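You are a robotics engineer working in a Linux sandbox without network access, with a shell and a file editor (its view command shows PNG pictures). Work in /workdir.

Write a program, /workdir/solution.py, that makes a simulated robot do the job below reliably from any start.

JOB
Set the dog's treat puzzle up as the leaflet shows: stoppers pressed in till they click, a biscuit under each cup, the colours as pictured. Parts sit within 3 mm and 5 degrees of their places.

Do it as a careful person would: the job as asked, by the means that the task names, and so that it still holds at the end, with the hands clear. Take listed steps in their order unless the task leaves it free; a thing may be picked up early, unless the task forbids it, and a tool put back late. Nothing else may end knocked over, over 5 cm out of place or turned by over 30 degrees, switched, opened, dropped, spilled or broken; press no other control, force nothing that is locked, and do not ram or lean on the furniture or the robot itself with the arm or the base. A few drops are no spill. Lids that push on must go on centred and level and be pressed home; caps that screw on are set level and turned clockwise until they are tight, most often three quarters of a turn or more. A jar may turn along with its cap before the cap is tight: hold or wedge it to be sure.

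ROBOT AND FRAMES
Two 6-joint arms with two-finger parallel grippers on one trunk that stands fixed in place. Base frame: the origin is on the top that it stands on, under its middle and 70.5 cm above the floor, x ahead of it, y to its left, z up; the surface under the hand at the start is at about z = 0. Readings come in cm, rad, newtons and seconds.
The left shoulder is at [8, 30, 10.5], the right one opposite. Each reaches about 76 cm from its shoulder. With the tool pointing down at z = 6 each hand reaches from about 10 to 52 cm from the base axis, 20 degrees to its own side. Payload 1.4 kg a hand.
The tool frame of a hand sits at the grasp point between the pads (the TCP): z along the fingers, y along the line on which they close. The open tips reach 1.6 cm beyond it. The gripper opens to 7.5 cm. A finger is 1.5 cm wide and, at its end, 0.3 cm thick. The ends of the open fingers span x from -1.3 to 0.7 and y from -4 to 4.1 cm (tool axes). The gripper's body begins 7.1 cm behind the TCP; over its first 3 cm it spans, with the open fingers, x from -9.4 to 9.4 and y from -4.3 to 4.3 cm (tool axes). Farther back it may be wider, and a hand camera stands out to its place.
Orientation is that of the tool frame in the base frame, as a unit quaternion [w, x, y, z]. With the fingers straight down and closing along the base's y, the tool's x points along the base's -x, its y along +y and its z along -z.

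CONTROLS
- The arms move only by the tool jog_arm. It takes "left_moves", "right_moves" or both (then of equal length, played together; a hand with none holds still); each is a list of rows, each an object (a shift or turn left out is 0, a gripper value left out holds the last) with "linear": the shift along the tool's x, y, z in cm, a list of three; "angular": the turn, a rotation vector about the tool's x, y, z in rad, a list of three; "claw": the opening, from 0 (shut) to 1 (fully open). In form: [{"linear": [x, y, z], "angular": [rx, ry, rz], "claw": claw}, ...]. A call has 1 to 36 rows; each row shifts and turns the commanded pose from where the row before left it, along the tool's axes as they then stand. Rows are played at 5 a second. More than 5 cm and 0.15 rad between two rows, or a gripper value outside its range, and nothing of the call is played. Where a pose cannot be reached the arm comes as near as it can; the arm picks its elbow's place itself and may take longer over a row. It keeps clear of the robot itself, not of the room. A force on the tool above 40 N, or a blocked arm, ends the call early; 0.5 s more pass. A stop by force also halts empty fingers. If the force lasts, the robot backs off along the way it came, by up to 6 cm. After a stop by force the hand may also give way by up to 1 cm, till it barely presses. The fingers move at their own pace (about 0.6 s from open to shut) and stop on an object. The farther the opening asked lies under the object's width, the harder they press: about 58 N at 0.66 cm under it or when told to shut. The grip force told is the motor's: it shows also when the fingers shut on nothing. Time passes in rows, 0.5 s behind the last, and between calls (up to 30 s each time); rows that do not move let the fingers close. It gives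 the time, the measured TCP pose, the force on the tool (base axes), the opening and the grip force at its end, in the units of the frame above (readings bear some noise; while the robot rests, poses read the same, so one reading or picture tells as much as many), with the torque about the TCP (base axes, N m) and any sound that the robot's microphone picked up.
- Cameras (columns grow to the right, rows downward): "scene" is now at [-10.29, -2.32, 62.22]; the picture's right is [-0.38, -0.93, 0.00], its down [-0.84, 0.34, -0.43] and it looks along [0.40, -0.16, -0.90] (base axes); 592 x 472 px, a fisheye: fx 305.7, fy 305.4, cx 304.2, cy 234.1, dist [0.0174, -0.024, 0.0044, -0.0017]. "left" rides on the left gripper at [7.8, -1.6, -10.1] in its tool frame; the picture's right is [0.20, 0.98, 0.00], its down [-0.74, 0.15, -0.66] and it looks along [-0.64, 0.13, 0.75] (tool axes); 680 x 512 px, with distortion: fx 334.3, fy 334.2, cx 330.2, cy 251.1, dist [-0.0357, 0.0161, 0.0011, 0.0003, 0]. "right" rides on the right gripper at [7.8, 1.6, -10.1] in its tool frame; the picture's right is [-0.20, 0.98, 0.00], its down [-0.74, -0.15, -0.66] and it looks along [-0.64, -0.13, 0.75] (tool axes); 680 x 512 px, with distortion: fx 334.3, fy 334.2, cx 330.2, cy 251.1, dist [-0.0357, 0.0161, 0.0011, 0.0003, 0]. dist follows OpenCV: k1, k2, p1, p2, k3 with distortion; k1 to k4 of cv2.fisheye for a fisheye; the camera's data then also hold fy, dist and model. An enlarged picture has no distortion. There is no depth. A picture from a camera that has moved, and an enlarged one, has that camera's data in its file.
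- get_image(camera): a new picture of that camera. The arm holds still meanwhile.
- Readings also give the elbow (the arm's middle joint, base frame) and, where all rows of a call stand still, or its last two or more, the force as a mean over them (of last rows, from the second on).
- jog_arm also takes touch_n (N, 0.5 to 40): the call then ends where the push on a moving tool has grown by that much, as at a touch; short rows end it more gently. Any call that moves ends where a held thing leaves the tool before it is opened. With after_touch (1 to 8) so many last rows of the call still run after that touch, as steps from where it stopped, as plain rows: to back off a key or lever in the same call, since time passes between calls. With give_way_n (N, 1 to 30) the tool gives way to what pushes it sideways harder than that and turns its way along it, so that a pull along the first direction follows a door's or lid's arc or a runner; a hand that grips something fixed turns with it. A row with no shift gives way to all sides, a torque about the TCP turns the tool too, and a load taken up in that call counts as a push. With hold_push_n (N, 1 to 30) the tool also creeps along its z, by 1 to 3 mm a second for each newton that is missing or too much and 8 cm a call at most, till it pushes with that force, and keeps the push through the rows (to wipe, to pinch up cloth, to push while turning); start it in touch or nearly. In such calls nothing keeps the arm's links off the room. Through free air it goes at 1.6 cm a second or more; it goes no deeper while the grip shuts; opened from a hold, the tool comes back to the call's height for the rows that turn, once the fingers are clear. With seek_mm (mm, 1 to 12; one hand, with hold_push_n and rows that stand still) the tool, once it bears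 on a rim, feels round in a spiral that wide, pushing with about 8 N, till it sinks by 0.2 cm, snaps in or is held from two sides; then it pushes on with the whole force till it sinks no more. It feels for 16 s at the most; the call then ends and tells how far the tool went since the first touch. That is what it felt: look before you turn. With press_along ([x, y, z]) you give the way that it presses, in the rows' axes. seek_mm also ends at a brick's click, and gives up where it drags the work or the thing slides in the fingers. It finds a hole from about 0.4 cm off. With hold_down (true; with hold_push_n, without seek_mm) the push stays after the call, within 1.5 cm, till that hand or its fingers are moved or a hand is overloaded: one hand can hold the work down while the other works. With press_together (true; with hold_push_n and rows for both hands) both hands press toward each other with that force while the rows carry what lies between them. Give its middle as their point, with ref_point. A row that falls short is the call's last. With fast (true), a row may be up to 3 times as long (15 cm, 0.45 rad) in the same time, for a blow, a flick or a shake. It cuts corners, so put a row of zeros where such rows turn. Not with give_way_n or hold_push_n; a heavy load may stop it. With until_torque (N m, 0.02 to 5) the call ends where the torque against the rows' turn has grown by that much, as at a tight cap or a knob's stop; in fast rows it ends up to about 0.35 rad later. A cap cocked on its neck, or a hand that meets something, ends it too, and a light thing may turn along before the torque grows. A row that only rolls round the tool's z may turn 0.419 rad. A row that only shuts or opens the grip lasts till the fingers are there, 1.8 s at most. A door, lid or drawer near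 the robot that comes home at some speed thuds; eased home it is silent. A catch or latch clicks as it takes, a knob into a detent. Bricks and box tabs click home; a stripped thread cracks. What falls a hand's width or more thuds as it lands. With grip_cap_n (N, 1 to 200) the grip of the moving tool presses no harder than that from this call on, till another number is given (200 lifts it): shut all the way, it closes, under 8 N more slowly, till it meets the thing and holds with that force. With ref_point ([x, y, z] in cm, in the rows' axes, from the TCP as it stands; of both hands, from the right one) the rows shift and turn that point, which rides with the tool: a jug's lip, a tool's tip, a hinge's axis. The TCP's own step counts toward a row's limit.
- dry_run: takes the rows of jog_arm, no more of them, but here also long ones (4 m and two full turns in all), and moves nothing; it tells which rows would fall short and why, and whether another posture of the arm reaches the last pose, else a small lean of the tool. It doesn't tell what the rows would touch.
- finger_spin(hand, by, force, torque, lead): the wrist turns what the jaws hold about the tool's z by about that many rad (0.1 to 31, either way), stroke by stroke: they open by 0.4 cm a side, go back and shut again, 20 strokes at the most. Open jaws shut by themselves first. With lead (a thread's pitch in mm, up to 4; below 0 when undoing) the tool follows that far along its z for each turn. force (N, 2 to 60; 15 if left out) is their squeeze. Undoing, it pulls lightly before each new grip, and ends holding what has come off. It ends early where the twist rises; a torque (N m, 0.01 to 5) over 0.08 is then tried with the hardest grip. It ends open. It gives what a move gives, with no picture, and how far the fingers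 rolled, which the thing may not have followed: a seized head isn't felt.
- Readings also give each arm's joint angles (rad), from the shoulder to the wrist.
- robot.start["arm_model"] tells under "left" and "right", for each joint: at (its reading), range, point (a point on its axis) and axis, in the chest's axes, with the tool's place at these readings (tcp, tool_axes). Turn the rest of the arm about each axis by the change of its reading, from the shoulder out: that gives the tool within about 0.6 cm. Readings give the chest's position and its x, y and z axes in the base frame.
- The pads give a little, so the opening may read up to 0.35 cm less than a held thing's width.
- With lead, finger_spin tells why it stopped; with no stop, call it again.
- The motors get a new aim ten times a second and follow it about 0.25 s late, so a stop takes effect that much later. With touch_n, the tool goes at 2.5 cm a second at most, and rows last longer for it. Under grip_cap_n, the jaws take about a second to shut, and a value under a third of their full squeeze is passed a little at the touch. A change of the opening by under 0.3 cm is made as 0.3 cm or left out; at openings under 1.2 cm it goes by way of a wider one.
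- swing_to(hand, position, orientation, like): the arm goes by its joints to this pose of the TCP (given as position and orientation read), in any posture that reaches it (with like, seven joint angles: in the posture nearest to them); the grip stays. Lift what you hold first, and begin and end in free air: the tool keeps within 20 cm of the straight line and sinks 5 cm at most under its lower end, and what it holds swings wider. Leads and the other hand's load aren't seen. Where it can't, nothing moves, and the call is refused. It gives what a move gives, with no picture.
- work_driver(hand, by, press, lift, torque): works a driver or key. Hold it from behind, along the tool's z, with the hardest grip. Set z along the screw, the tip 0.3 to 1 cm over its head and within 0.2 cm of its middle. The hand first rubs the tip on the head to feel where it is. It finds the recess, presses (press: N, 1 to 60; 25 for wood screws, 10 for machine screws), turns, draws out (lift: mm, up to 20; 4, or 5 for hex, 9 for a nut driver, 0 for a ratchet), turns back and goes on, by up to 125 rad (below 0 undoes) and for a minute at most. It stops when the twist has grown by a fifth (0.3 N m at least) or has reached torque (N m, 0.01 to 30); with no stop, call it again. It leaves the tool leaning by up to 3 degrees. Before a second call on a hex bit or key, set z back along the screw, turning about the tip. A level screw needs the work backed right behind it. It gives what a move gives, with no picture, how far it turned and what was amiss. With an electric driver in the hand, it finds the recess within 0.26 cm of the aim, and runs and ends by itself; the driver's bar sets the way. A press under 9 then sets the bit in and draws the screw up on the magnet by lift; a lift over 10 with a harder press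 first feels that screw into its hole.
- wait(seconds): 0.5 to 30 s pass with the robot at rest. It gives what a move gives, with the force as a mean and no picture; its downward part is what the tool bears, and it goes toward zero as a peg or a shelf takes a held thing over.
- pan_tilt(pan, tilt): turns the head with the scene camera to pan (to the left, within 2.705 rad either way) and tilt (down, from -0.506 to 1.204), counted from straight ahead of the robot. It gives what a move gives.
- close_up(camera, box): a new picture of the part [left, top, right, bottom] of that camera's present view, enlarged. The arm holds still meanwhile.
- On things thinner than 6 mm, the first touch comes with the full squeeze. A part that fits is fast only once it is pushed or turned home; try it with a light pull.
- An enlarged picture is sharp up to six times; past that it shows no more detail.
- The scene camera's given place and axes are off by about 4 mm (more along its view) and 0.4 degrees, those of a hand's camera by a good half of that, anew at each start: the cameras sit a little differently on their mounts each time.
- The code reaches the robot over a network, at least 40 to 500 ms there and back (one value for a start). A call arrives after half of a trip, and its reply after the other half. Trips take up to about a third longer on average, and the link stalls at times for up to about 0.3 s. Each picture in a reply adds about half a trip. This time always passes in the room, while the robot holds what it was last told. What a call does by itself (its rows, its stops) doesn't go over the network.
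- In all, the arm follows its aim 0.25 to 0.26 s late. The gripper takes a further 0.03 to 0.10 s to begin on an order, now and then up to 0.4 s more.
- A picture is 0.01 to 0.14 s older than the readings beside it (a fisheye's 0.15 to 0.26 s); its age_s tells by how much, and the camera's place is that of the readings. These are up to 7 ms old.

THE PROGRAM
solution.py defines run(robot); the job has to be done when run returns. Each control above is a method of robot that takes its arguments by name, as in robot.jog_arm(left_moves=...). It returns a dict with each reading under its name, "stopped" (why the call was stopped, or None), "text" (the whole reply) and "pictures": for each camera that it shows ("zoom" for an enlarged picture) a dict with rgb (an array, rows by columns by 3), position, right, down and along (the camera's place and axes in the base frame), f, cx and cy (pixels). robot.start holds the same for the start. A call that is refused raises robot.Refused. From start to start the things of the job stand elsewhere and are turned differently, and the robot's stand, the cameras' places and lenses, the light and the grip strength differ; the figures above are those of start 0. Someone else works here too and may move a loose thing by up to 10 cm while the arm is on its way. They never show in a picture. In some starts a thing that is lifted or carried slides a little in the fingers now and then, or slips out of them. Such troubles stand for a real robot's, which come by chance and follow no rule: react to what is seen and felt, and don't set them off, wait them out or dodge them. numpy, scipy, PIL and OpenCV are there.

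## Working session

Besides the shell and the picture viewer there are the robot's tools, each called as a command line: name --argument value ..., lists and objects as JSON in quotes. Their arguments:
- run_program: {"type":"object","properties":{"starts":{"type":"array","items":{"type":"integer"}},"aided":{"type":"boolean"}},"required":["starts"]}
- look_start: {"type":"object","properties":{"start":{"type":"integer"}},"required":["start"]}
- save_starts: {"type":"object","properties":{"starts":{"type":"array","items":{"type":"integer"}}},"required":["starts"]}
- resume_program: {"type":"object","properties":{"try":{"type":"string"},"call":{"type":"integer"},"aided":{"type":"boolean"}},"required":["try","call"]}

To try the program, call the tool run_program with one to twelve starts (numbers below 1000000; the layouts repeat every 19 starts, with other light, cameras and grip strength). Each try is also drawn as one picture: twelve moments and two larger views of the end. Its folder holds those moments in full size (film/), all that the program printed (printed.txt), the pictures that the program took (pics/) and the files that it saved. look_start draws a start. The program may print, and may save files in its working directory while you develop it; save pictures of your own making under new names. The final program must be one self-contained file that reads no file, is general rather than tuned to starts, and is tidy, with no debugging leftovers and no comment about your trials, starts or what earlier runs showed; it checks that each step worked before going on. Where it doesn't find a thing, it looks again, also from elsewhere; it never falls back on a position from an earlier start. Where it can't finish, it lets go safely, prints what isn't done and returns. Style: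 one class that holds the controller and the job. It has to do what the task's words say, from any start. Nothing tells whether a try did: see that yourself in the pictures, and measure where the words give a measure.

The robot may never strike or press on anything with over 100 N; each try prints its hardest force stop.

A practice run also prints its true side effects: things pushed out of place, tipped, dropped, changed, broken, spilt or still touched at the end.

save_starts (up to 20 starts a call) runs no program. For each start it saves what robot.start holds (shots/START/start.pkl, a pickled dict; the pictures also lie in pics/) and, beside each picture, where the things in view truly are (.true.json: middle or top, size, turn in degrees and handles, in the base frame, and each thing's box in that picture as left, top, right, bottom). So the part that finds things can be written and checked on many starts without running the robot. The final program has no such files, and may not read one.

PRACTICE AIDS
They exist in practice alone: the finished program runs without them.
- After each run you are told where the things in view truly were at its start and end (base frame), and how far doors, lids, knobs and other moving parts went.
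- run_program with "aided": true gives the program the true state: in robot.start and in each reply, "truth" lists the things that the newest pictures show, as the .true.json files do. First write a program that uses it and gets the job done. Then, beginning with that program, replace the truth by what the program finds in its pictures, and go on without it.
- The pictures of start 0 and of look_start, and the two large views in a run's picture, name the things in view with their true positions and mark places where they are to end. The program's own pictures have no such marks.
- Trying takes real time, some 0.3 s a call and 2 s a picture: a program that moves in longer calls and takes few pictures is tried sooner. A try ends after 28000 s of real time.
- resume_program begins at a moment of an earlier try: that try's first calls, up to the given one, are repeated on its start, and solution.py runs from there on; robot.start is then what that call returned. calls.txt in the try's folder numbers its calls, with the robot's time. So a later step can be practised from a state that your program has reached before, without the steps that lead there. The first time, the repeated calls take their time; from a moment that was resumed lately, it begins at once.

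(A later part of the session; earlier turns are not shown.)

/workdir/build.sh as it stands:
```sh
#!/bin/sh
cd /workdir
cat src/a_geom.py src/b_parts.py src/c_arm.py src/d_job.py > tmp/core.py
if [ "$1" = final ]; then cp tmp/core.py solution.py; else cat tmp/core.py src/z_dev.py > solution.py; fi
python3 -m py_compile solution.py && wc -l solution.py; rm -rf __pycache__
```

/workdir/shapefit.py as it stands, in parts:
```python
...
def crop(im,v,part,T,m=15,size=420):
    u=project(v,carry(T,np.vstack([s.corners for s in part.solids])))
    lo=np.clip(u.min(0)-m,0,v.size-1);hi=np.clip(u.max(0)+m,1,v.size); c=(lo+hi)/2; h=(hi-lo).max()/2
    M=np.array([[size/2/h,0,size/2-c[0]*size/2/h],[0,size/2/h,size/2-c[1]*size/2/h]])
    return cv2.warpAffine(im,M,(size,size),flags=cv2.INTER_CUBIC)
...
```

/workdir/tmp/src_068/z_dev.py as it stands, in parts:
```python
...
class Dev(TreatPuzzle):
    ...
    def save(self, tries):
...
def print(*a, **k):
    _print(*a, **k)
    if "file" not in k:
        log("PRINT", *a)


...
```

```bash
cd /workdir && cmp solution.py tmp/core.py && echo clean-build && ls runs/070_start101 runs/070_start101/film | head -40; ls runs/070_start101/pics | tail -4; cat sm.sh; grep -c -i snap runs/070_start*/calls.txt; tail -3 runs/070_start101/calls.txt | cut -c1-250
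```

```text
clean-build
runs/070_start101:
calls.txt
film
film.png
pics
printed.txt
solution.py

runs/070_start101/film:
00_0s.png
01_31s.png
02_80s.png
03_117s.png
04_163s.png
05_221s.png
06_270s.png
07_348s.png
08_444s.png
09_549s.png
10_650s.png
11_799s.png
423_zoom.json
423_zoom.png
425_zoom.json
425_zoom.png
#!/bin/bash
# sm.sh RUN : summary of all tries of a run
for d in /workdir/runs/$1*; do
 echo "== $(basename $d) steps $(grep -c STEP $d/log.txt) confirms $(grep -c CONFIRM $d/log.txt)"
 grep -E "PRINT|SLID|heard: [^s]|stopped in|Error" $d/log.txt | sed 's/ *\]/]/g; s/\[ */[/g; s/  */ /g; s/KEY.*//' | cut -c1-${W:-200}
 grep CONFIRM $d/log.txt | sed 's/\[ */[/g' | python3 -c "
import sys,re,numpy as np
for l in sys.stdin:
    v=np.array(l.split('[')[2].split(']')[0].split(),float)
    if np.abs(v[:3]).max()>0.25 or np.abs(v[3:]).max()>2.5: print(l.strip())"
 grep MEASURE $d/log.txt | python3 -c "
import sys,re,numpy as np
for l in sys.stdin:
    v=np.array(l.split('grip [')[1].split(']')[0].split(),float)
    if np.abs(v[:3]).max()>0.45 or np.abs(v[3:]).max()>4: print(l.split(' off')[0],'grip',v)"
done
runs/070_start101/calls.txt:0
runs/070_start202/calls.txt:0
runs/070_start303/calls.txt:0
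runs/070_start404/calls.txt:0
runs/070_start505/calls.txt:0
runs/070_start606/calls.txt:0
383 795.6 s close_up
384 798.7 s pan_tilt
385 798.7 s close_up
```

View /workdir/runs/070_start404/film.png

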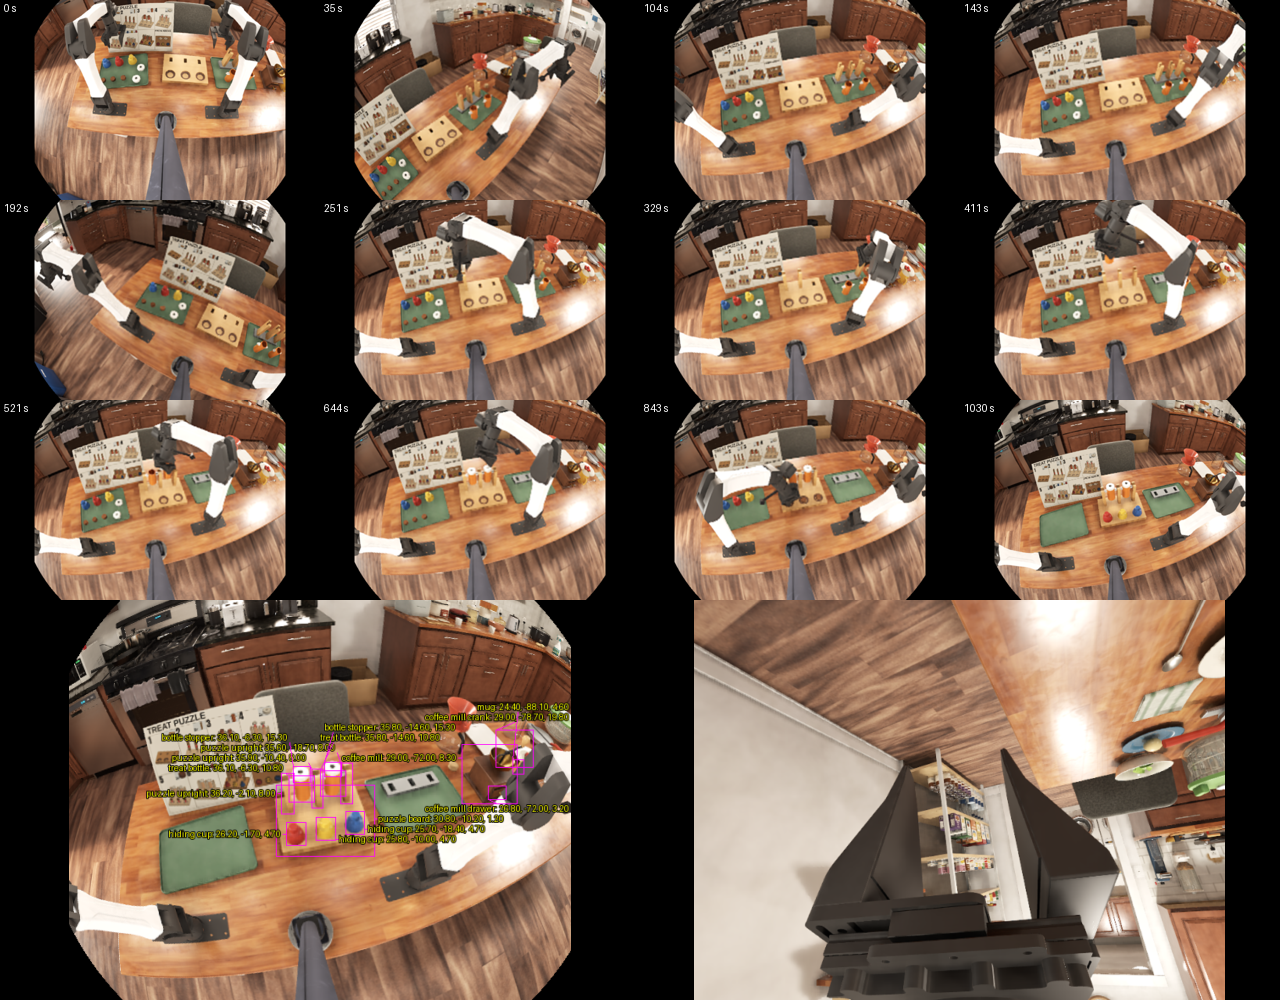

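```bash
cd /workdir && cat > tmp/fin.py <<'E'
import sys,glob,os
from PIL import Image,ImageDraw
dirs=sorted(glob.glob(f'/workdir/runs/{sys.argv[1]}_start*'),key=lambda d:int(d.split('start')[-1]))
if len(sys.argv)>2: dirs=dirs[int(sys.argv[2]):int(sys.argv[3])]
S=300
M=Image.new('RGB',(S*len(dirs),3*S))
for i,d in enumerate(dirs):
    z=sorted(glob.glob(d+'/pics/*_zoom.png'),key=lambda f:int(os.path.basename(f).split('_')[0]))
    a=Image.open(z[1]).convert('RGB'); b=Image.open(z[-1]).convert('RGB')
    f=sorted(glob.glob(d+'/film/*.png'))
    c=Image.open(f[-2]).convert('RGB'); w,h=c.size; c=c.crop((int(w*.3),int(h*.25),int(w*.7),int(h*.75)))
    for r,p in enumerate((a,c,b)): M.paste(p.resize((S,S),Image.LANCZOS),(i*S,r*S))
    ImageDraw.Draw(M).text((i*S+3,3),os.path.basename(d),fill=(255,255,0))
M.save('/workdir/tmp/a.png')
E
python3 tmp/fin.py 070
cat > tmp/meas.py <<'E'
import numpy as np
# name: board (x,y,yaw), uprights, bottles, stoppers, cups as (x,y,z[,yaw])
def check(name,b,up,bo,st,cu):
    a=np.radians(b[2]+90); R=np.array([[np.cos(a),np.sin(a)],[-np.sin(a),np.cos(a)]])
    out=[]
    for label,L,x,ys,z in ('up',up,5,(8.3,0,-8.3),8.0),('bottle',bo,5,(4.15,-4.15),10.8),('stopper',st,5,(4.15,-4.15),15.3),('cup',cu,-5,(8.3,0,-8.3),4.7):
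        assert len(L)==len(ys)
        d=[min(np.linalg.norm(np.r_[R@(np.array(p[:2])-b[:2]),p[2]]-(x,y,z)) for p in L) for y in ys]
        t=max([abs((p[3]-b[2]+90)%180-90) for p in L if len(p)>3],default=0)
        out.append('%s %.1f mm %s'%(label,10*max(d),'%d deg'%t if len(L[0])>3 else ''))
    print(name,' | '.join(out))
E
cat > tmp/m070.py <<'E'
from meas import check
check(101,(28.8,-9.2,-88),[(33.4,-.6,8,-88),(33.8,-9,8,-87),(34.2,-17.3,8,-87)],[(33.6,-4.7,10.8,92),(34,-13.1,10.8,93)],[(34,-13.1,15.3),(33.6,-4.7,15.3)],[(23.4,-1,4.7),(23.9,-9.4,4.7),(24.1,-17.7,4.7)])
check(202,(31.2,-7.9,-91),[(36.4,.3,8,-91),(36.2,-7.9,8,-91),(36,-16.3,8,-91)],[(36.3,-3.9,10.8,89),(36.1,-12.2,10.8,89)],[(36.2,-12.2,15.3),(36.3,-3.9,15.3)],[(26.4,.5,4.7),(26.2,-7.9,4.7),(26,-16,4.7)])
check(303,(29.9,-7.8,-85),[(34.1,.9,8,-84),(34.9,-7.3,8,-84),(35.7,-15.6,8,-84)],[(34.6,-3.3,10.8,96),(35.3,-11.5,10.8,96)],[(35.3,-11.5,15.3),(34.6,-3.3,15.3)],[(24.1,-.1,4.7),(24.9,-8.2,4.7),(25.7,-16.6,4.7)])
check(404,(30.8,-10.2,-92),[(36.2,-2.1,8,-92),(35.9,-10.4,8,-92),(35.6,-18.7,8,-91)],[(36.1,-6.3,10.8,88),(35.8,-14.6,10.8,88)],[(35.8,-14.6,15.3),(36.1,-6.3,15.3)],[(26.2,-1.7,4.7),(25.8,-10,4.7),(25.7,-18.4,4.7)])
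check(505,(29.4,-10.2,-86),[(33.8,-1.5,8,-86),(34.4,-9.8,8,-86),(35,-18.1,8,-86)],[(34.1,-5.7,10.8,94),(34.8,-13.9,10.8,94)],[(34.2,-5.7,15.3),(34.7,-14,15.3)],[(23.8,-2.4,4.7),(24.4,-10.5,4.7),(25,-18.9,4.7)])
check(606,(22.7,-3.2,-98),[(28.9,4.3,8,-98),(27.7,-3.9,8,-98),(26.5,-12.1,8,-98)],[(28.3,.2,10.8,-99),(27.1,-8.1,10.8,82)],[(27.1,-8.1,15.3),(28.3,.2,15.3)],[(18.9,5.7,4.7),(17.7,-2.5,4.7),(16.6,-10.8,4.7)])
E
cd tmp && python3 m070.py
```

```text
101 up 1.7 mm 1 deg | bottle 1.9 mm 1 deg | stopper 1.9 mm  | cup 1.4 mm 
202 up 0.9 mm 0 deg | bottle 0.7 mm 0 deg | stopper 1.0 mm  | cup 1.2 mm 
303 up 1.0 mm 1 deg | bottle 1.1 mm 1 deg | stopper 1.1 mm  | cup 1.6 mm 
404 up 1.2 mm 1 deg | bottle 1.7 mm 0 deg | stopper 1.7 mm  | cup 2.0 mm 
505 up 0.7 mm 0 deg | bottle 1.5 mm 0 deg | stopper 1.0 mm  | cup 1.4 mm 
606 up 1.0 mm 0 deg | bottle 1.0 mm 1 deg | stopper 1.0 mm  | cup 0.8 mm 
```

View /workdir/tmp/a.png

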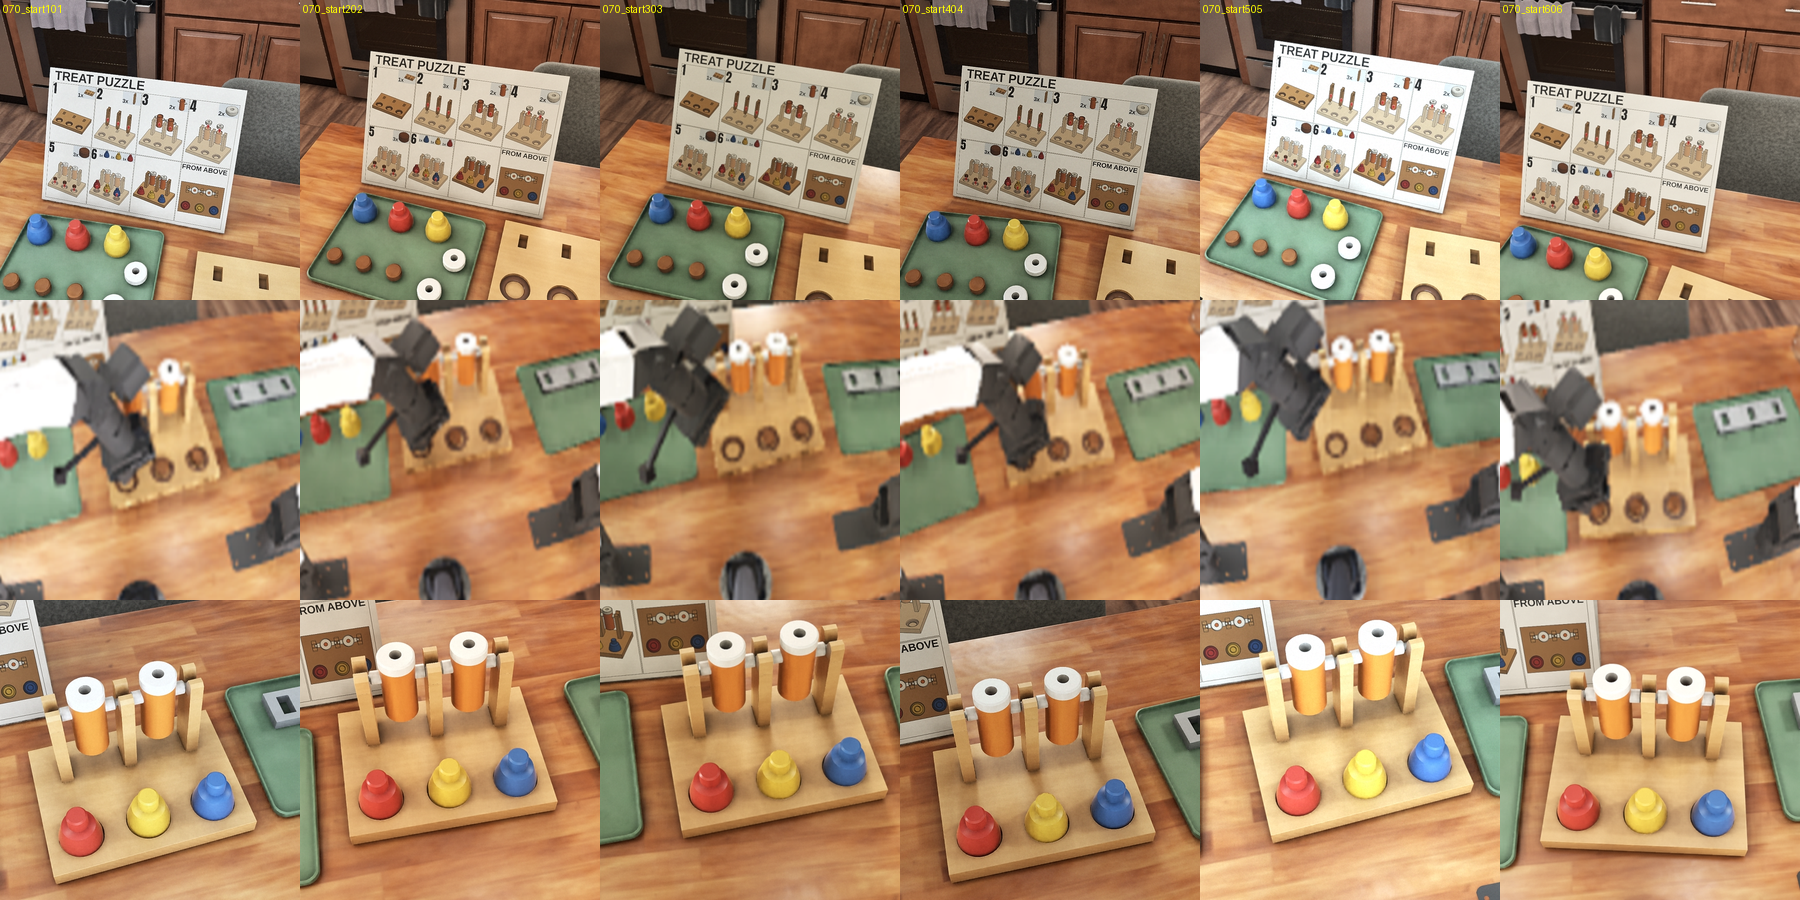

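run_program --starts '[707,808,909,1010,1111,1212,1313]'

```text
start 707: the program ran to its end; ended at 890 s after 416 calls; force stops 0; side effects: none; picture: runs/071_start707/film.png
truly, at the start (base frame, cm): puzzle board middle [30.2, -5.7, 1.2], turned -92.0 degrees; puzzle upright middle [36.5, -28.7, 7.6], turned -93.0 degrees; puzzle upright middle [36.1, -36.2, 7.6], turned -93.0 degrees; puzzle upright middle [35.7, -43.7, 7.6], turned -93.0 degrees; treat bottle middle [26.4, -29.4, 4.7], turned -93.0 degrees; hiding cup middle [36.8, 31.2, 3.3], turned -93.0 degrees; dog biscuit middle [25.5, 34.5, 1.3], turned -93.0 degrees; hiding cup middle [36.5, 22.9, 3.3], turned -93.0 degrees; dog biscuit middle [25.2, 28.3, 1.3], turned -93.0 degrees; hiding cup middle [37.2, 39.5, 3.3], turned -93.0 degrees; bottle stopper middle [23.2, 20.8, 1.4], turned -93.0 degrees; bottle stopper middle [30.2, 17.9, 1.4], turned -93.0 degrees; treat tray middle [30.7, 28.9, 0.6], turned -93.0 degrees; upright tray middle [30.9, -35.9, 1.0], turned -93.0 degrees; treat puzzle leaflet middle [54.0, 23.0, 13.3], turned -90.0 degrees; coffee dripper middle [50.7, -62.8, 15.9], turned 170.0 degrees
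truly, at the end (base frame, cm): puzzle board middle [30.2, -5.7, 1.2], turned -92.0 degrees; puzzle upright middle [35.5, 2.5, 8.0], turned -92.0 degrees; puzzle upright middle [35.2, -5.8, 8.0], turned -92.0 degrees; puzzle upright middle [34.9, -14.1, 8.0], turned -92.0 degrees; treat bottle middle [35.4, -1.6, 10.8], turned 88.0 degrees; treat bottle middle [35.1, -10.0, 10.8], turned 88.0 degrees; hiding cup middle [25.5, 2.9, 4.7], turned -169.0 degrees; hiding cup middle [25.1, -5.5, 4.7], turned -156.0 degrees; hiding cup middle [25.0, -13.8, 4.7], turned -171.0 degrees; bottle stopper middle [35.1, -10.0, 15.3], turned 178.0 degrees; bottle stopper middle [35.4, -1.6, 15.3], turned -113.0 degrees; coffee mill crank middle [29.0, -73.7, 19.8], turned to 0.0 degrees (shut 0.0, open 360.0); mug middle [24.4, -83.1, 4.6], turned 150.0 degrees; coffee mill drawer middle [26.8, -67.0, 3.2], slid to 0.0 (shut 0.0, open 7.5); coffee mill middle [29.0, -67.0, 8.3], turned -90.0 degrees
truly, parts that move: coffee mill crank turns from 0 (shut) to 360 (open) degrees: 0 at the start, 0 to 0 on the way, 0 at the end; coffee mill drawer slides from 0 (shut) to 75 (open) mm: 0 at the start, 0 to 0 on the way, 0 at the end
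Setback: the upright has slipped out of the fingers
The puzzle is set up.

start 808: the program ran to its end; ended at 836 s after 393 calls; force stops 0; side effects: none; picture: runs/071_start808/film.png
truly, at the start (base frame, cm): puzzle board middle [30.5, -9.6, 1.2], turned -91.0 degrees; puzzle upright middle [36.9, -32.7, 7.6], turned -90.0 degrees; puzzle upright middle [36.9, -40.2, 7.6], turned -90.0 degrees; puzzle upright middle [36.9, -47.7, 7.6], turned -90.0 degrees; treat bottle middle [26.9, -34.0, 4.7], turned -90.0 degrees; treat bottle middle [26.9, -46.4, 4.7], turned -90.0 degrees; dog biscuit middle [26.2, 33.7, 1.3], turned -90.0 degrees; hiding cup middle [37.7, 24.7, 3.3], turned -90.0 degrees; dog biscuit middle [26.2, 27.5, 1.3], turned -90.0 degrees; hiding cup middle [37.7, 16.4, 3.3], turned -90.0 degrees; dog biscuit middle [26.2, 21.3, 1.3], turned -90.0 degrees; hiding cup middle [37.7, 33.0, 3.3], turned -90.0 degrees; bottle stopper middle [24.5, 13.7, 1.4], turned -90.0 degrees; bottle stopper middle [31.7, 11.2, 1.4], turned -90.0 degrees; treat tray middle [31.7, 22.2, 0.6], turned -90.0 degrees; upright tray middle [31.7, -40.2, 1.0], turned -90.0 degrees
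truly, at the end (base frame, cm): puzzle board middle [30.5, -9.6, 1.2], turned -91.0 degrees; puzzle upright middle [35.6, -1.5, 8.0], turned -91.0 degrees; puzzle upright middle [35.4, -9.8, 8.0], turned -91.0 degrees; puzzle upright middle [35.2, -18.1, 8.0], turned -91.0 degrees; treat bottle middle [35.5, -5.5, 10.8], turned 89.0 degrees; treat bottle middle [35.4, -13.9, 10.8], turned 88.0 degrees; hiding cup middle [25.7, -1.3, 4.7], turned -156.0 degrees; hiding cup middle [25.4, -9.5, 4.7], turned -145.0 degrees; hiding cup middle [25.3, -17.9, 4.7], turned -176.0 degrees; bottle stopper middle [35.4, -13.9, 15.3], turned -20.0 degrees; bottle stopper middle [35.5, -5.5, 15.3], turned -99.0 degrees; coffee mill crank middle [29.0, -78.7, 19.8], turned to 0.0 degrees (shut 0.0, open 360.0); coffee mill drawer middle [26.8, -72.0, 3.2], slid to 0.0 (shut 0.0, open 7.5); coffee mill middle [29.0, -72.0, 8.3], turned -90.0 degrees; mug middle [24.4, -88.1, 4.6], turned 150.0 degrees
truly, parts that move: coffee mill crank turns from 0 (shut) to 360 (open) degrees: 0 at the start, 0 to 0 on the way, 0 at the end; coffee mill drawer slides from 0 (shut) to 75 (open) mm: 0 at the start, 0 to 0 on the way, 0 at the end
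The puzzle is set up.

start 909: the program ran to its end; ended at 826 s after 364 calls; force stops 0; side effects: none; picture: runs/071_start909/film.png
truly, at the start (base frame, cm): puzzle board middle [29.6, -13.5, 1.2], turned -87.0 degrees; puzzle upright middle [35.8, -37.1, 7.6], turned -87.0 degrees; puzzle upright middle [36.1, -44.6, 7.6], turned -87.0 degrees; puzzle upright middle [36.5, -52.1, 7.6], turned -87.0 degrees; treat bottle middle [25.9, -38.8, 4.7], turned -87.0 degrees; treat bottle middle [26.4, -51.3, 4.7], turned -87.0 degrees; dog biscuit middle [25.3, 30.1, 1.3], turned -93.0 degrees; hiding cup middle [36.3, 20.4, 3.3], turned -93.0 degrees; dog biscuit middle [25.0, 23.9, 1.3], turned -93.0 degrees; hiding cup middle [35.8, 12.1, 3.3], turned -93.0 degrees; dog biscuit middle [24.6, 17.7, 1.3], turned -93.0 degrees; hiding cup middle [36.8, 28.7, 3.3], turned -93.0 degrees; bottle stopper middle [22.4, 10.2, 1.4], turned -93.0 degrees; bottle stopper middle [29.5, 7.3, 1.4], turned -93.0 degrees; upright tray middle [30.9, -44.8, 1.0], turned -87.0 degrees; treat tray middle [30.1, 18.3, 0.6], turned -93.0 degrees
truly, at the end (base frame, cm): puzzle board middle [29.6, -13.5, 1.2], turned -87.0 degrees; puzzle upright middle [34.1, -4.9, 8.0], turned -87.0 degrees; puzzle upright middle [34.6, -13.2, 8.0], turned -87.0 degrees; puzzle upright middle [35.0, -21.5, 8.0], turned -87.0 degrees; treat bottle middle [34.4, -9.0, 10.8], turned 93.0 degrees; treat bottle middle [34.8, -17.3, 10.8], turned 93.0 degrees; hiding cup middle [24.1, -5.5, 4.7], turned -150.0 degrees; hiding cup middle [24.6, -13.8, 4.7], turned -136.0 degrees; hiding cup middle [25.1, -22.1, 4.7], turned -171.0 degrees; bottle stopper middle [34.8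, -17.3, 15.3], turned -25.0 degrees; bottle stopper middle [34.4, -9.0, 15.3], turned -86.0 degrees; coffee mill crank middle [29.0, -83.7, 19.8], turned to 0.0 degrees (shut 0.0, open 360.0); coffee mill drawer middle [26.8, -77.0, 3.2], slid to 0.0 (shut 0.0, open 7.5); coffee mill middle [29.0, -77.0, 8.3], turned -90.0 degrees
truly, parts that move: coffee mill crank turns from 0 (shut) to 360 (open) degrees: 0 at the start, 0 to 0 on the way, 0 at the end; coffee mill drawer slides from 0 (shut) to 75 (open) mm: 0 at the start, 0 to 0 on the way, 0 at the end
The puzzle is set up.

start 1010: the program ran to its end; ended at 1962 s after 667 calls; force stops 0; side effects: none; picture: runs/071_start1010/film.png
truly, at the start (base frame, cm): puzzle board middle [30.3, -8.6, 1.2], turned -89.0 degrees; puzzle upright middle [36.9, -32.7, 7.6], turned -90.0 degrees; puzzle upright middle [36.9, -40.2, 7.6], turned -90.0 degrees; puzzle upright middle [36.9, -47.7, 7.6], turned -90.0 degrees; treat bottle middle [26.9, -34.0, 4.7], turned -90.0 degrees; treat bottle middle [26.9, -46.4, 4.7], turned -90.0 degrees; dog biscuit middle [24.7, 35.0, 1.3], turned -93.0 degrees; hiding cup middle [35.7, 25.5, 3.3], turned -93.0 degrees; dog biscuit middle [24.4, 28.8, 1.3], turned -93.0 degrees; hiding cup middle [35.3, 17.2, 3.3], turned -93.0 degrees; dog biscuit middle [24.1, 22.6, 1.3], turned -93.0 degrees; hiding cup middle [36.1, 33.8, 3.3], turned -93.0 degrees; bottle stopper middle [22.0, 15.1, 1.4], turned -93.0 degrees; bottle stopper middle [29.1, 12.3, 1.4], turned -93.0 degrees; upright tray middle [31.7, -40.2, 1.0], turned -90.0 degrees; treat tray middle [29.6, 23.3, 0.6], turned -93.0 degrees
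truly, at the end (base frame, cm): puzzle board middle [30.3, -8.6, 1.2], turned -89.0 degrees; puzzle upright middle [35.1, -0.3, 8.0], turned -89.0 degrees; puzzle upright middle [13.8, -49.8, 7.1], turned -3.0 degrees; puzzle upright middle [36.9, -47.7, 7.6], turned -90.0 degrees; treat bottle middle [26.9, -34.0, 4.7], turned -90.0 degrees; treat bottle middle [26.9, -46.4, 4.7], turned -90.0 degrees; dog biscuit middle [24.7, 35.0, 1.3], turned -93.0 degrees; hiding cup middle [35.7, 25.5, 3.3], turned -93.0 degrees; dog biscuit middle [24.4, 28.8, 1.3], turned -93.0 degrees; hiding cup middle [35.3, 17.2, 3.3], turned -93.0 degrees; dog biscuit middle [24.1, 22.6, 1.3], turned -93.0 degrees; hiding cup middle [36.1, 33.8, 3.3], turned -93.0 degrees; bottle stopper middle [22.0, 15.1, 1.4], turned -93.0 degrees; bottle stopper middle [29.1, 12.3, 1.4], turned -93.0 degrees; coffee mill crank middle [29.0, -78.7, 19.8], turned to 0.0 degrees (shut 0.0, open 360.0); coffee mill drawer middle [26.8, -72.0, 3.2], slid to 0.0 (shut 0.0, open 7.5)
truly, parts that move: coffee mill crank turns from 0 (shut) to 360 (open) degrees: 0 at the start, 0 to 0 on the way, 0 at the end; coffee mill drawer slides from 0 (shut) to 75 (open) mm: 0 at the start, 0 to 0 on the way, 0 at the end
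Setback: the upright does not go in
Setback: the upright does not go in
Setback: the upright does not go in
Setback: the upright does not go in
Setback: the upright does not go in
Setback: the upright does not go in
Setback: the upright does not go in
Setback: the upright does not go in
Setback: the upright does not go in
Given up: too many setbacks. Not in place: upright, upright, bottle, bottle, stopper, stopper, biscuit, biscuit, biscuit, blue cup, yellow cup, red cup.

start 1111: the program ran to its end; ended at 1031 s after 427 calls; force stops 0; side effects: none; picture: runs/071_start1111/film.png
truly, at the start (base frame, cm): puzzle board middle [30.4, -9.1, 1.2], turned -89.0 degrees; puzzle upright middle [36.9, -32.7, 7.6], turned -90.0 degrees; puzzle upright middle [36.9, -40.2, 7.6], turned -90.0 degrees; puzzle upright middle [36.8, -47.7, 7.6], turned -90.0 degrees; treat bottle middle [26.9, -34.0, 4.7], turned -90.0 degrees; treat bottle middle [26.9, -46.4, 4.7], turned -90.0 degrees; dog biscuit middle [25.3, 34.8, 1.3], turned -90.0 degrees; hiding cup middle [36.9, 25.9, 3.3], turned -90.0 degrees; dog biscuit middle [25.3, 28.6, 1.3], turned -90.0 degrees; hiding cup middle [36.9, 17.6, 3.3], turned -90.0 degrees; dog biscuit middle [25.4, 22.4, 1.3], turned -90.0 degrees; hiding cup middle [36.8, 34.2, 3.3], turned -90.0 degrees; bottle stopper middle [23.8, 14.8, 1.4], turned -90.0 degrees; bottle stopper middle [31.0, 12.3, 1.4], turned -90.0 degrees; upright tray middle [31.7, -40.2, 1.0], turned -90.0 degrees; treat tray middle [30.9, 23.3, 0.6], turned -90.0 degrees
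truly, at the end (base frame, cm): puzzle board middle [30.4, -9.1, 1.2], turned -89.0 degrees; puzzle upright middle [35.3, -0.8, 8.0], turned -90.0 degrees; puzzle upright middle [35.4, -9.1, 8.0], turned -89.0 degrees; puzzle upright middle [35.5, -17.4, 8.0], turned -89.0 degrees; treat bottle middle [35.4, -4.9, 10.8], turned 90.0 degrees; treat bottle middle [35.4, -13.2, 10.8], turned 90.0 degrees; hiding cup middle [25.2, -0.8, 4.7], turned -148.0 degrees; hiding cup middle [25.3, -9.1, 4.7], turned -149.0 degrees; hiding cup middle [25.6, -17.5, 4.7], turned -171.0 degrees; bottle stopper middle [35.5, -13.2, 15.3], turned -37.0 degrees; bottle stopper middle [35.4, -4.9, 15.3], turned -84.0 degrees; coffee mill crank middle [29.0, -78.7, 19.8], turned to 0.0 degrees (shut 0.0, open 360.0); coffee mill drawer middle [26.8, -72.0, 3.2], slid to 0.0 (shut 0.0, open 7.5); coffee mill middle [29.0, -72.0, 8.3], turned -90.0 degrees; mug middle [24.4, -88.1, 4.6], turned 150.0 degrees
truly, parts that move: coffee mill crank turns from 0 (shut) to 360 (open) degrees: 0 at the start, 0 to 0 on the way, 0 at the end; coffee mill drawer slides from 0 (shut) to 75 (open) mm: 0 at the start, 0 to 0 on the way, 0 at the end
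The puzzle is set up.

start 1212: the program ran to its end; ended at 884 s after 383 calls; force stops 0; side effects: none; picture: runs/071_start1212/film.png
truly, at the start (base frame, cm): puzzle board middle [31.5, -10.5, 1.2], turned -91.0 degrees; puzzle upright middle [35.4, -33.5, 7.6], turned -87.0 degrees; puzzle upright middle [35.7, -41.0, 7.6], turned -87.0 degrees; puzzle upright middle [36.1, -48.5, 7.6], turned -87.0 degrees; treat bottle middle [25.4, -35.3, 4.7], turned -87.0 degrees; dog biscuit middle [25.8, 36.1, 1.3], turned -92.0 degrees; hiding cup middle [37.0, 26.7, 3.3], turned -92.0 degrees; dog biscuit middle [25.6, 29.9, 1.3], turned -92.0 degrees; hiding cup middle [36.8, 18.4, 3.3], turned -92.0 degrees; dog biscuit middle [25.4, 23.7, 1.3], turned -92.0 degrees; hiding cup middle [37.3, 35.0, 3.3], turned -92.0 degrees; bottle stopper middle [23.5, 16.1, 1.4], turned -92.0 degrees; bottle stopper middle [30.6, 13.4, 1.4], turned -92.0 degrees; treat tray middle [31.0, 24.4, 0.6], turned -92.0 degrees; upright tray middle [30.5, -41.2, 1.0], turned -87.0 degrees; treat puzzle leaflet middle [54.0, 18.0, 13.3], turned -90.0 degrees
truly, at the end (base frame, cm): puzzle board middle [31.5, -10.5, 1.2], turned -91.0 degrees; puzzle upright middle [36.7, -2.3, 8.0], turned -91.0 degrees; puzzle upright middle [36.5, -10.5, 8.0], turned -91.0 degrees; puzzle upright middle [36.4, -18.9, 8.0], turned -90.0 degrees; treat bottle middle [36.6, -6.4, 10.8], turned 89.0 degrees; treat bottle middle [36.5, -14.6, 10.8], turned 89.0 degrees; hiding cup middle [26.6, -2.2, 4.7], turned -171.0 degrees; hiding cup middle [26.5, -10.5, 4.7], turned -144.0 degrees; hiding cup middle [26.3, -18.8, 4.7], turned -175.0 degrees; bottle stopper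 middle [36.5, -14.6, 15.3], turned -160.0 degrees; bottle stopper middle [36.6, -6.4, 15.3], turned -110.0 degrees; coffee mill crank middle [29.0, -78.7, 19.8], turned to 0.0 degrees (shut 0.0, open 360.0); coffee mill drawer middle [26.8, -72.0, 3.2], slid to 0.0 (shut 0.0, open 7.5); coffee mill middle [29.0, -72.0, 8.3], turned -90.0 degrees; mug middle [24.4, -88.1, 4.6], turned 150.0 degrees
truly, parts that move: coffee mill crank turns from 0 (shut) to 360 (open) degrees: 0 at the start, 0 to 0 on the way, 0 at the end; coffee mill drawer slides from 0 (shut) to 75 (open) mm: 0 at the start, 0 to 0 on the way, 0 at the end
The puzzle is set up.

start 1313: the program ran to its end; ended at 819 s after 376 calls; force stops 0; side effects: none; picture: runs/071_start1313/film.png
truly, at the start (base frame, cm): puzzle board middle [28.3, -14.4, 1.2], turned -90.0 degrees; puzzle upright middle [36.1, -41.1, 7.6], turned -91.0 degrees; puzzle upright middle [36.0, -48.6, 7.6], turned -91.0 degrees; puzzle upright middle [35.9, -56.1, 7.6], turned -91.0 degrees; treat bottle middle [26.1, -42.3, 4.7], turned -91.0 degrees; treat bottle middle [25.9, -54.7, 4.7], turned -91.0 degrees; dog biscuit middle [24.0, 29.2, 1.3], turned -87.0 degrees; hiding cup middle [36.0, 20.9, 3.3], turned -87.0 degrees; dog biscuit middle [24.4, 23.0, 1.3], turned -87.0 degrees; hiding cup middle [36.5, 12.6, 3.3], turned -87.0 degrees; dog biscuit middle [24.8, 16.8, 1.3], turned -87.0 degrees; hiding cup middle [35.5, 29.2, 3.3], turned -87.0 degrees; bottle stopper middle [23.5, 9.1, 1.4], turned -87.0 degrees; bottle stopper middle [30.9, 7.1, 1.4], turned -87.0 degrees; upright tray middle [30.8, -48.5, 1.0], turned -91.0 degrees; treat tray middle [30.2, 18.1, 0.6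], turned -87.0 degrees
truly, at the end (base frame, cm): puzzle board middle [28.3, -14.4, 1.2], turned -90.0 degrees; puzzle upright middle [33.3, -6.1, 8.0], turned -90.0 degrees; puzzle upright middle [33.3, -14.4, 8.0], turned -90.0 degrees; puzzle upright middle [33.2, -22.8, 8.0], turned -90.0 degrees; treat bottle middle [33.4, -10.4, 10.8], turned 90.0 degrees; treat bottle middle [33.3, -18.7, 10.8], turned 89.0 degrees; hiding cup middle [23.3, -6.2, 4.7], turned -151.0 degrees; hiding cup middle [23.3, -14.4, 4.7], turned -156.0 degrees; hiding cup middle [23.2, -22.8, 4.7], turned -169.0 degrees; bottle stopper middle [33.2, -18.7, 15.3], turned -35.0 degrees; bottle stopper middle [33.4, -10.4, 15.3], turned -91.0 degrees; coffee mill crank middle [29.0, -83.7, 19.8], turned to 0.0 degrees (shut 0.0, open 360.0); coffee mill drawer middle [26.8, -77.0, 3.2], slid to 0.0 (shut 0.0, open 7.5); coffee mill middle [29.0, -77.0, 8.3], turned -90.0 degrees; mug middle [24.4, -93.1, 4.6], turned 150.0 degrees
truly, parts that move: coffee mill crank turns from 0 (shut) to 360 (open) degrees: 0 at the start, 0 to 0 on the way, 0 at the end; coffee mill drawer slides from 0 (shut) to 75 (open) mm: 0 at the start, 0 to 0 on the way, 0 at the end
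The puzzle is set up.
```

```bash
cd /workdir && sed -n 30,60p runs/070_start404/calls.txt | tr '\n' ';' | cut -c1-1200; echo; ls runs/070_start404/pics/*.png | sed 's/.*\///' | sort -n | sed -n 12,40p | tr '\n' ' '
```

```text
30 133.8 s jog_arm;31 134.3 s get_image;32 143.3 s jog_arm;33 147.7 s jog_arm;34 149.2 s pan_tilt;35 149.6 s close_up;36 160.2 s jog_arm;37 161.5 s jog_arm;38 162.0 s get_image;39 164.4 s jog_arm;40 168.2 s jog_arm;41 168.6 s get_image;42 170.9 s jog_arm;43 173.2 s jog_arm;44 181.7 s jog_arm;45 183.0 s jog_arm;46 184.4 s pan_tilt;47 184.9 s close_up;48 188.6 s pan_tilt;49 189.0 s close_up;50 191.2 s pan_tilt;51 191.6 s close_up;52 194.2 s pan_tilt;53 194.6 s close_up;54 196.7 s pan_tilt;55 197.1 s close_up;56 208.2 s jog_arm;57 209.6 s jog_arm;58 210.0 s get_image;59 212.4 s jog_arm;60 216.2 s jog_arm;

038_right.png 041_right.png 043_right.png 048_zoom.png 052_right.png 055_right.png 063_zoom.png 065_zoom.png 067_zoom.png 070_zoom.png 072_zoom.png 076_right.png 079_right.png 084_right.png 086_right.png 089_right.png 091_right.png 097_right.png 099_right.png 103_right.png 107_right.png 110_right.png 112_right.png 114_right.png 120_right.png 130_right.png 132_right.png 136_right.png 140_right.png 
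```

```bash
cd /workdir && sed -n 56,135p runs/071_start1010/calls.txt | tr '\n' ';' | sed 's/ s / /g; s/jog_arm/j/g; s/get_image/IMG/g' | cut -c1-1800; echo; ls runs/071_start1010/pics/*.png | sed 's/.*\///' | sort -n | sed -n 12,70p | tr '\n' ' '
```

```text
56 192.1 j;57 194.1 j;58 196.4 j;59 196.8 IMG;60 203.8 j;61 204.3 IMG;62 206.3 j;63 210.2 j;64 210.6 IMG;65 212.6 j;66 214.3 j;67 215.9 j;68 216.3 IMG;69 224.2 j;70 224.6 IMG;71 229.3 j;72 229.7 IMG;73 232.9 j;74 233.3 IMG;75 236.4 j;76 238.3 j;77 239.5 j;78 239.9 IMG;79 242.9 j;80 244.1 j;81 245.2 j;82 247.1 j;83 248.3 j;84 248.8 IMG;85 251.8 j;86 252.9 j;87 254.0 j;88 255.7 j;89 256.8 j;90 257.2 IMG;91 260.3 j;92 262.5 j;93 263.6 j;94 264.1 IMG;95 267.1 j;96 268.2 j;97 269.4 j;98 270.5 j;99 272.3 j;100 273.4 j;101 283.3 j;102 287.4 j;103 287.9 IMG;104 292.4 j;105 294.4 j;106 296.1 j;107 297.8 j;108 299.4 j;109 305.2 j;110 306.6 pan_tilt;111 307.1 close_up;112 309.8 pan_tilt;113 310.2 close_up;114 312.7 pan_tilt;115 313.1 close_up;116 315.7 pan_tilt;117 316.1 close_up;118 318.1 pan_tilt;119 318.5 close_up;120 324.5 j;121 324.9 IMG;122 358.4 j;123 358.8 IMG;124 394.5 j;125 395.0 IMG;126 426.3 j;127 430.1 j;128 430.5 IMG;129 432.7 j;130 434.4 j;131 435.9 j;132 436.4 IMG;133 447.3 j;134 448.8 j;135 449.3 IMG;

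036_right.png 039_right.png 041_right.png 046_zoom.png 050_right.png 055_right.png 059_right.png 062_right.png 064_right.png 066_right.png 075_right.png 078_right.png 082_right.png 086_right.png 089_right.png 091_right.png 093_right.png 098_right.png 104_right.png 111_right.png 115_right.png 126_right.png 135_zoom.png 137_zoom.png 139_zoom.png 142_zoom.png 144_zoom.png 146_right.png 149_right.png 152_right.png 156_right.png 160_right.png 164_right.png 166_right.png 168_right.png 172_right.png 180_right.png 187_right.png 189_right.png 195_right.png 206_right.png 217_zoom.png 219_zoom.png 221_zoom.png 223_zoom.png 226_zoom.png 228_right.png 231_right.png 235_right.png 240_right.png 243_right.png 245_right.png 248_right.png 254_right.png 259_right.png 268_right.png 275_right.png 282_right.png 292_zoom.png 
```

View /workdir/runs/071_start1010/film.png

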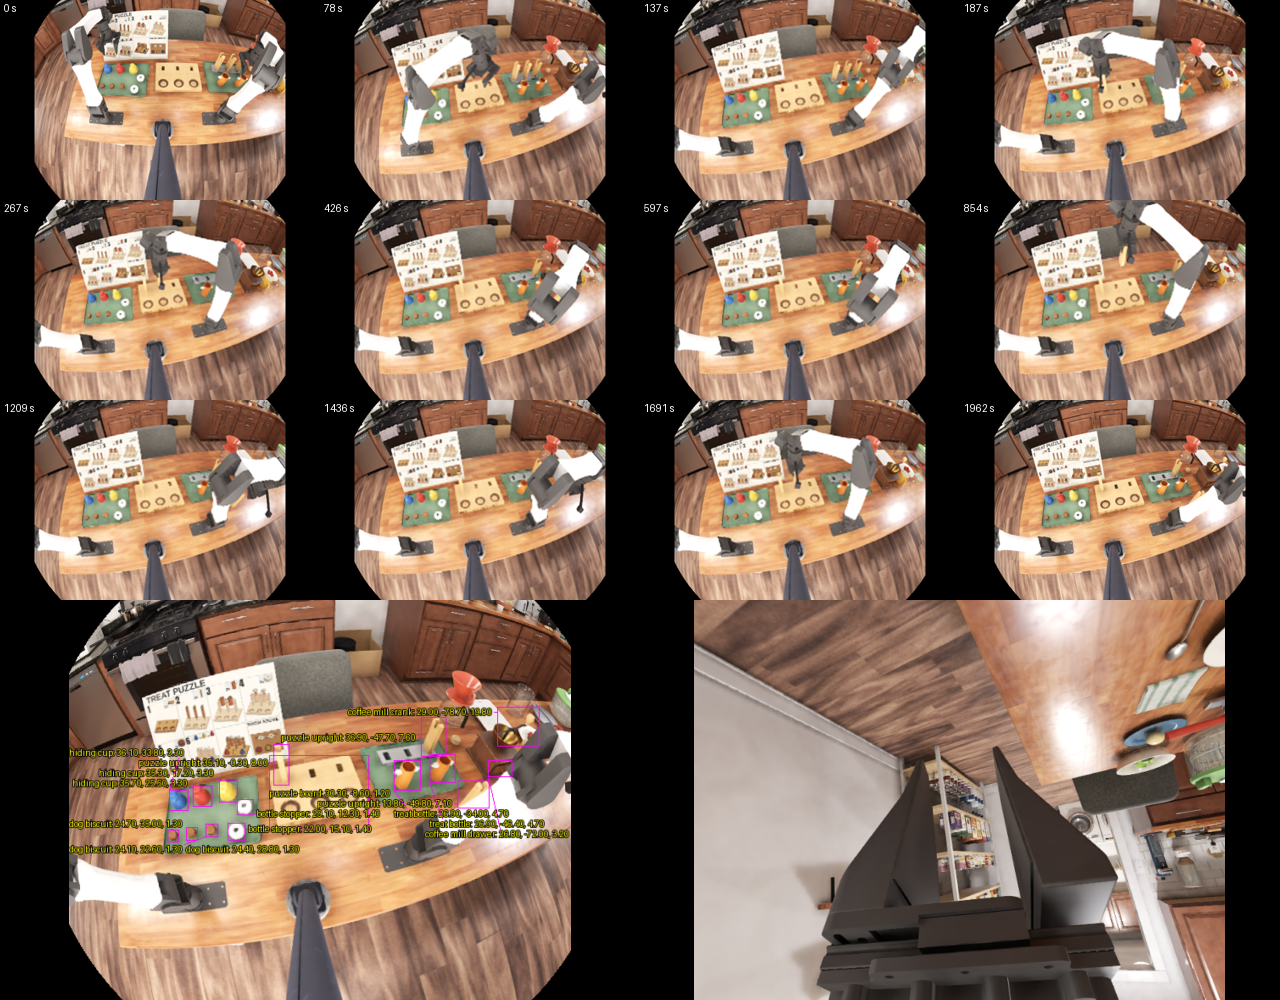

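```bash
cd /workdir && cp solution.py tmp/final_070.py && rm -rf tmp/src_070 && cp -r src tmp/src_070 && python3 - <<'E'
from PIL import Image
fs=['062','066','089','091','093','098']
M=Image.new('RGB',(680*3,512*2))
for i,f in enumerate(fs): M.paste(Image.open(f'/workdir/runs/071_start1010/pics/{f}_right.png').convert('RGB'),(680*(i%3),512*(i//3)))
M.resize((1700,853),Image.LANCZOS).save('/workdir/tmp/a.png')
E
./build.sh; printf 'STOP_AT=3\nPATIENCE=2\n' >> solution.py
```

```text
2049 solution.py
```

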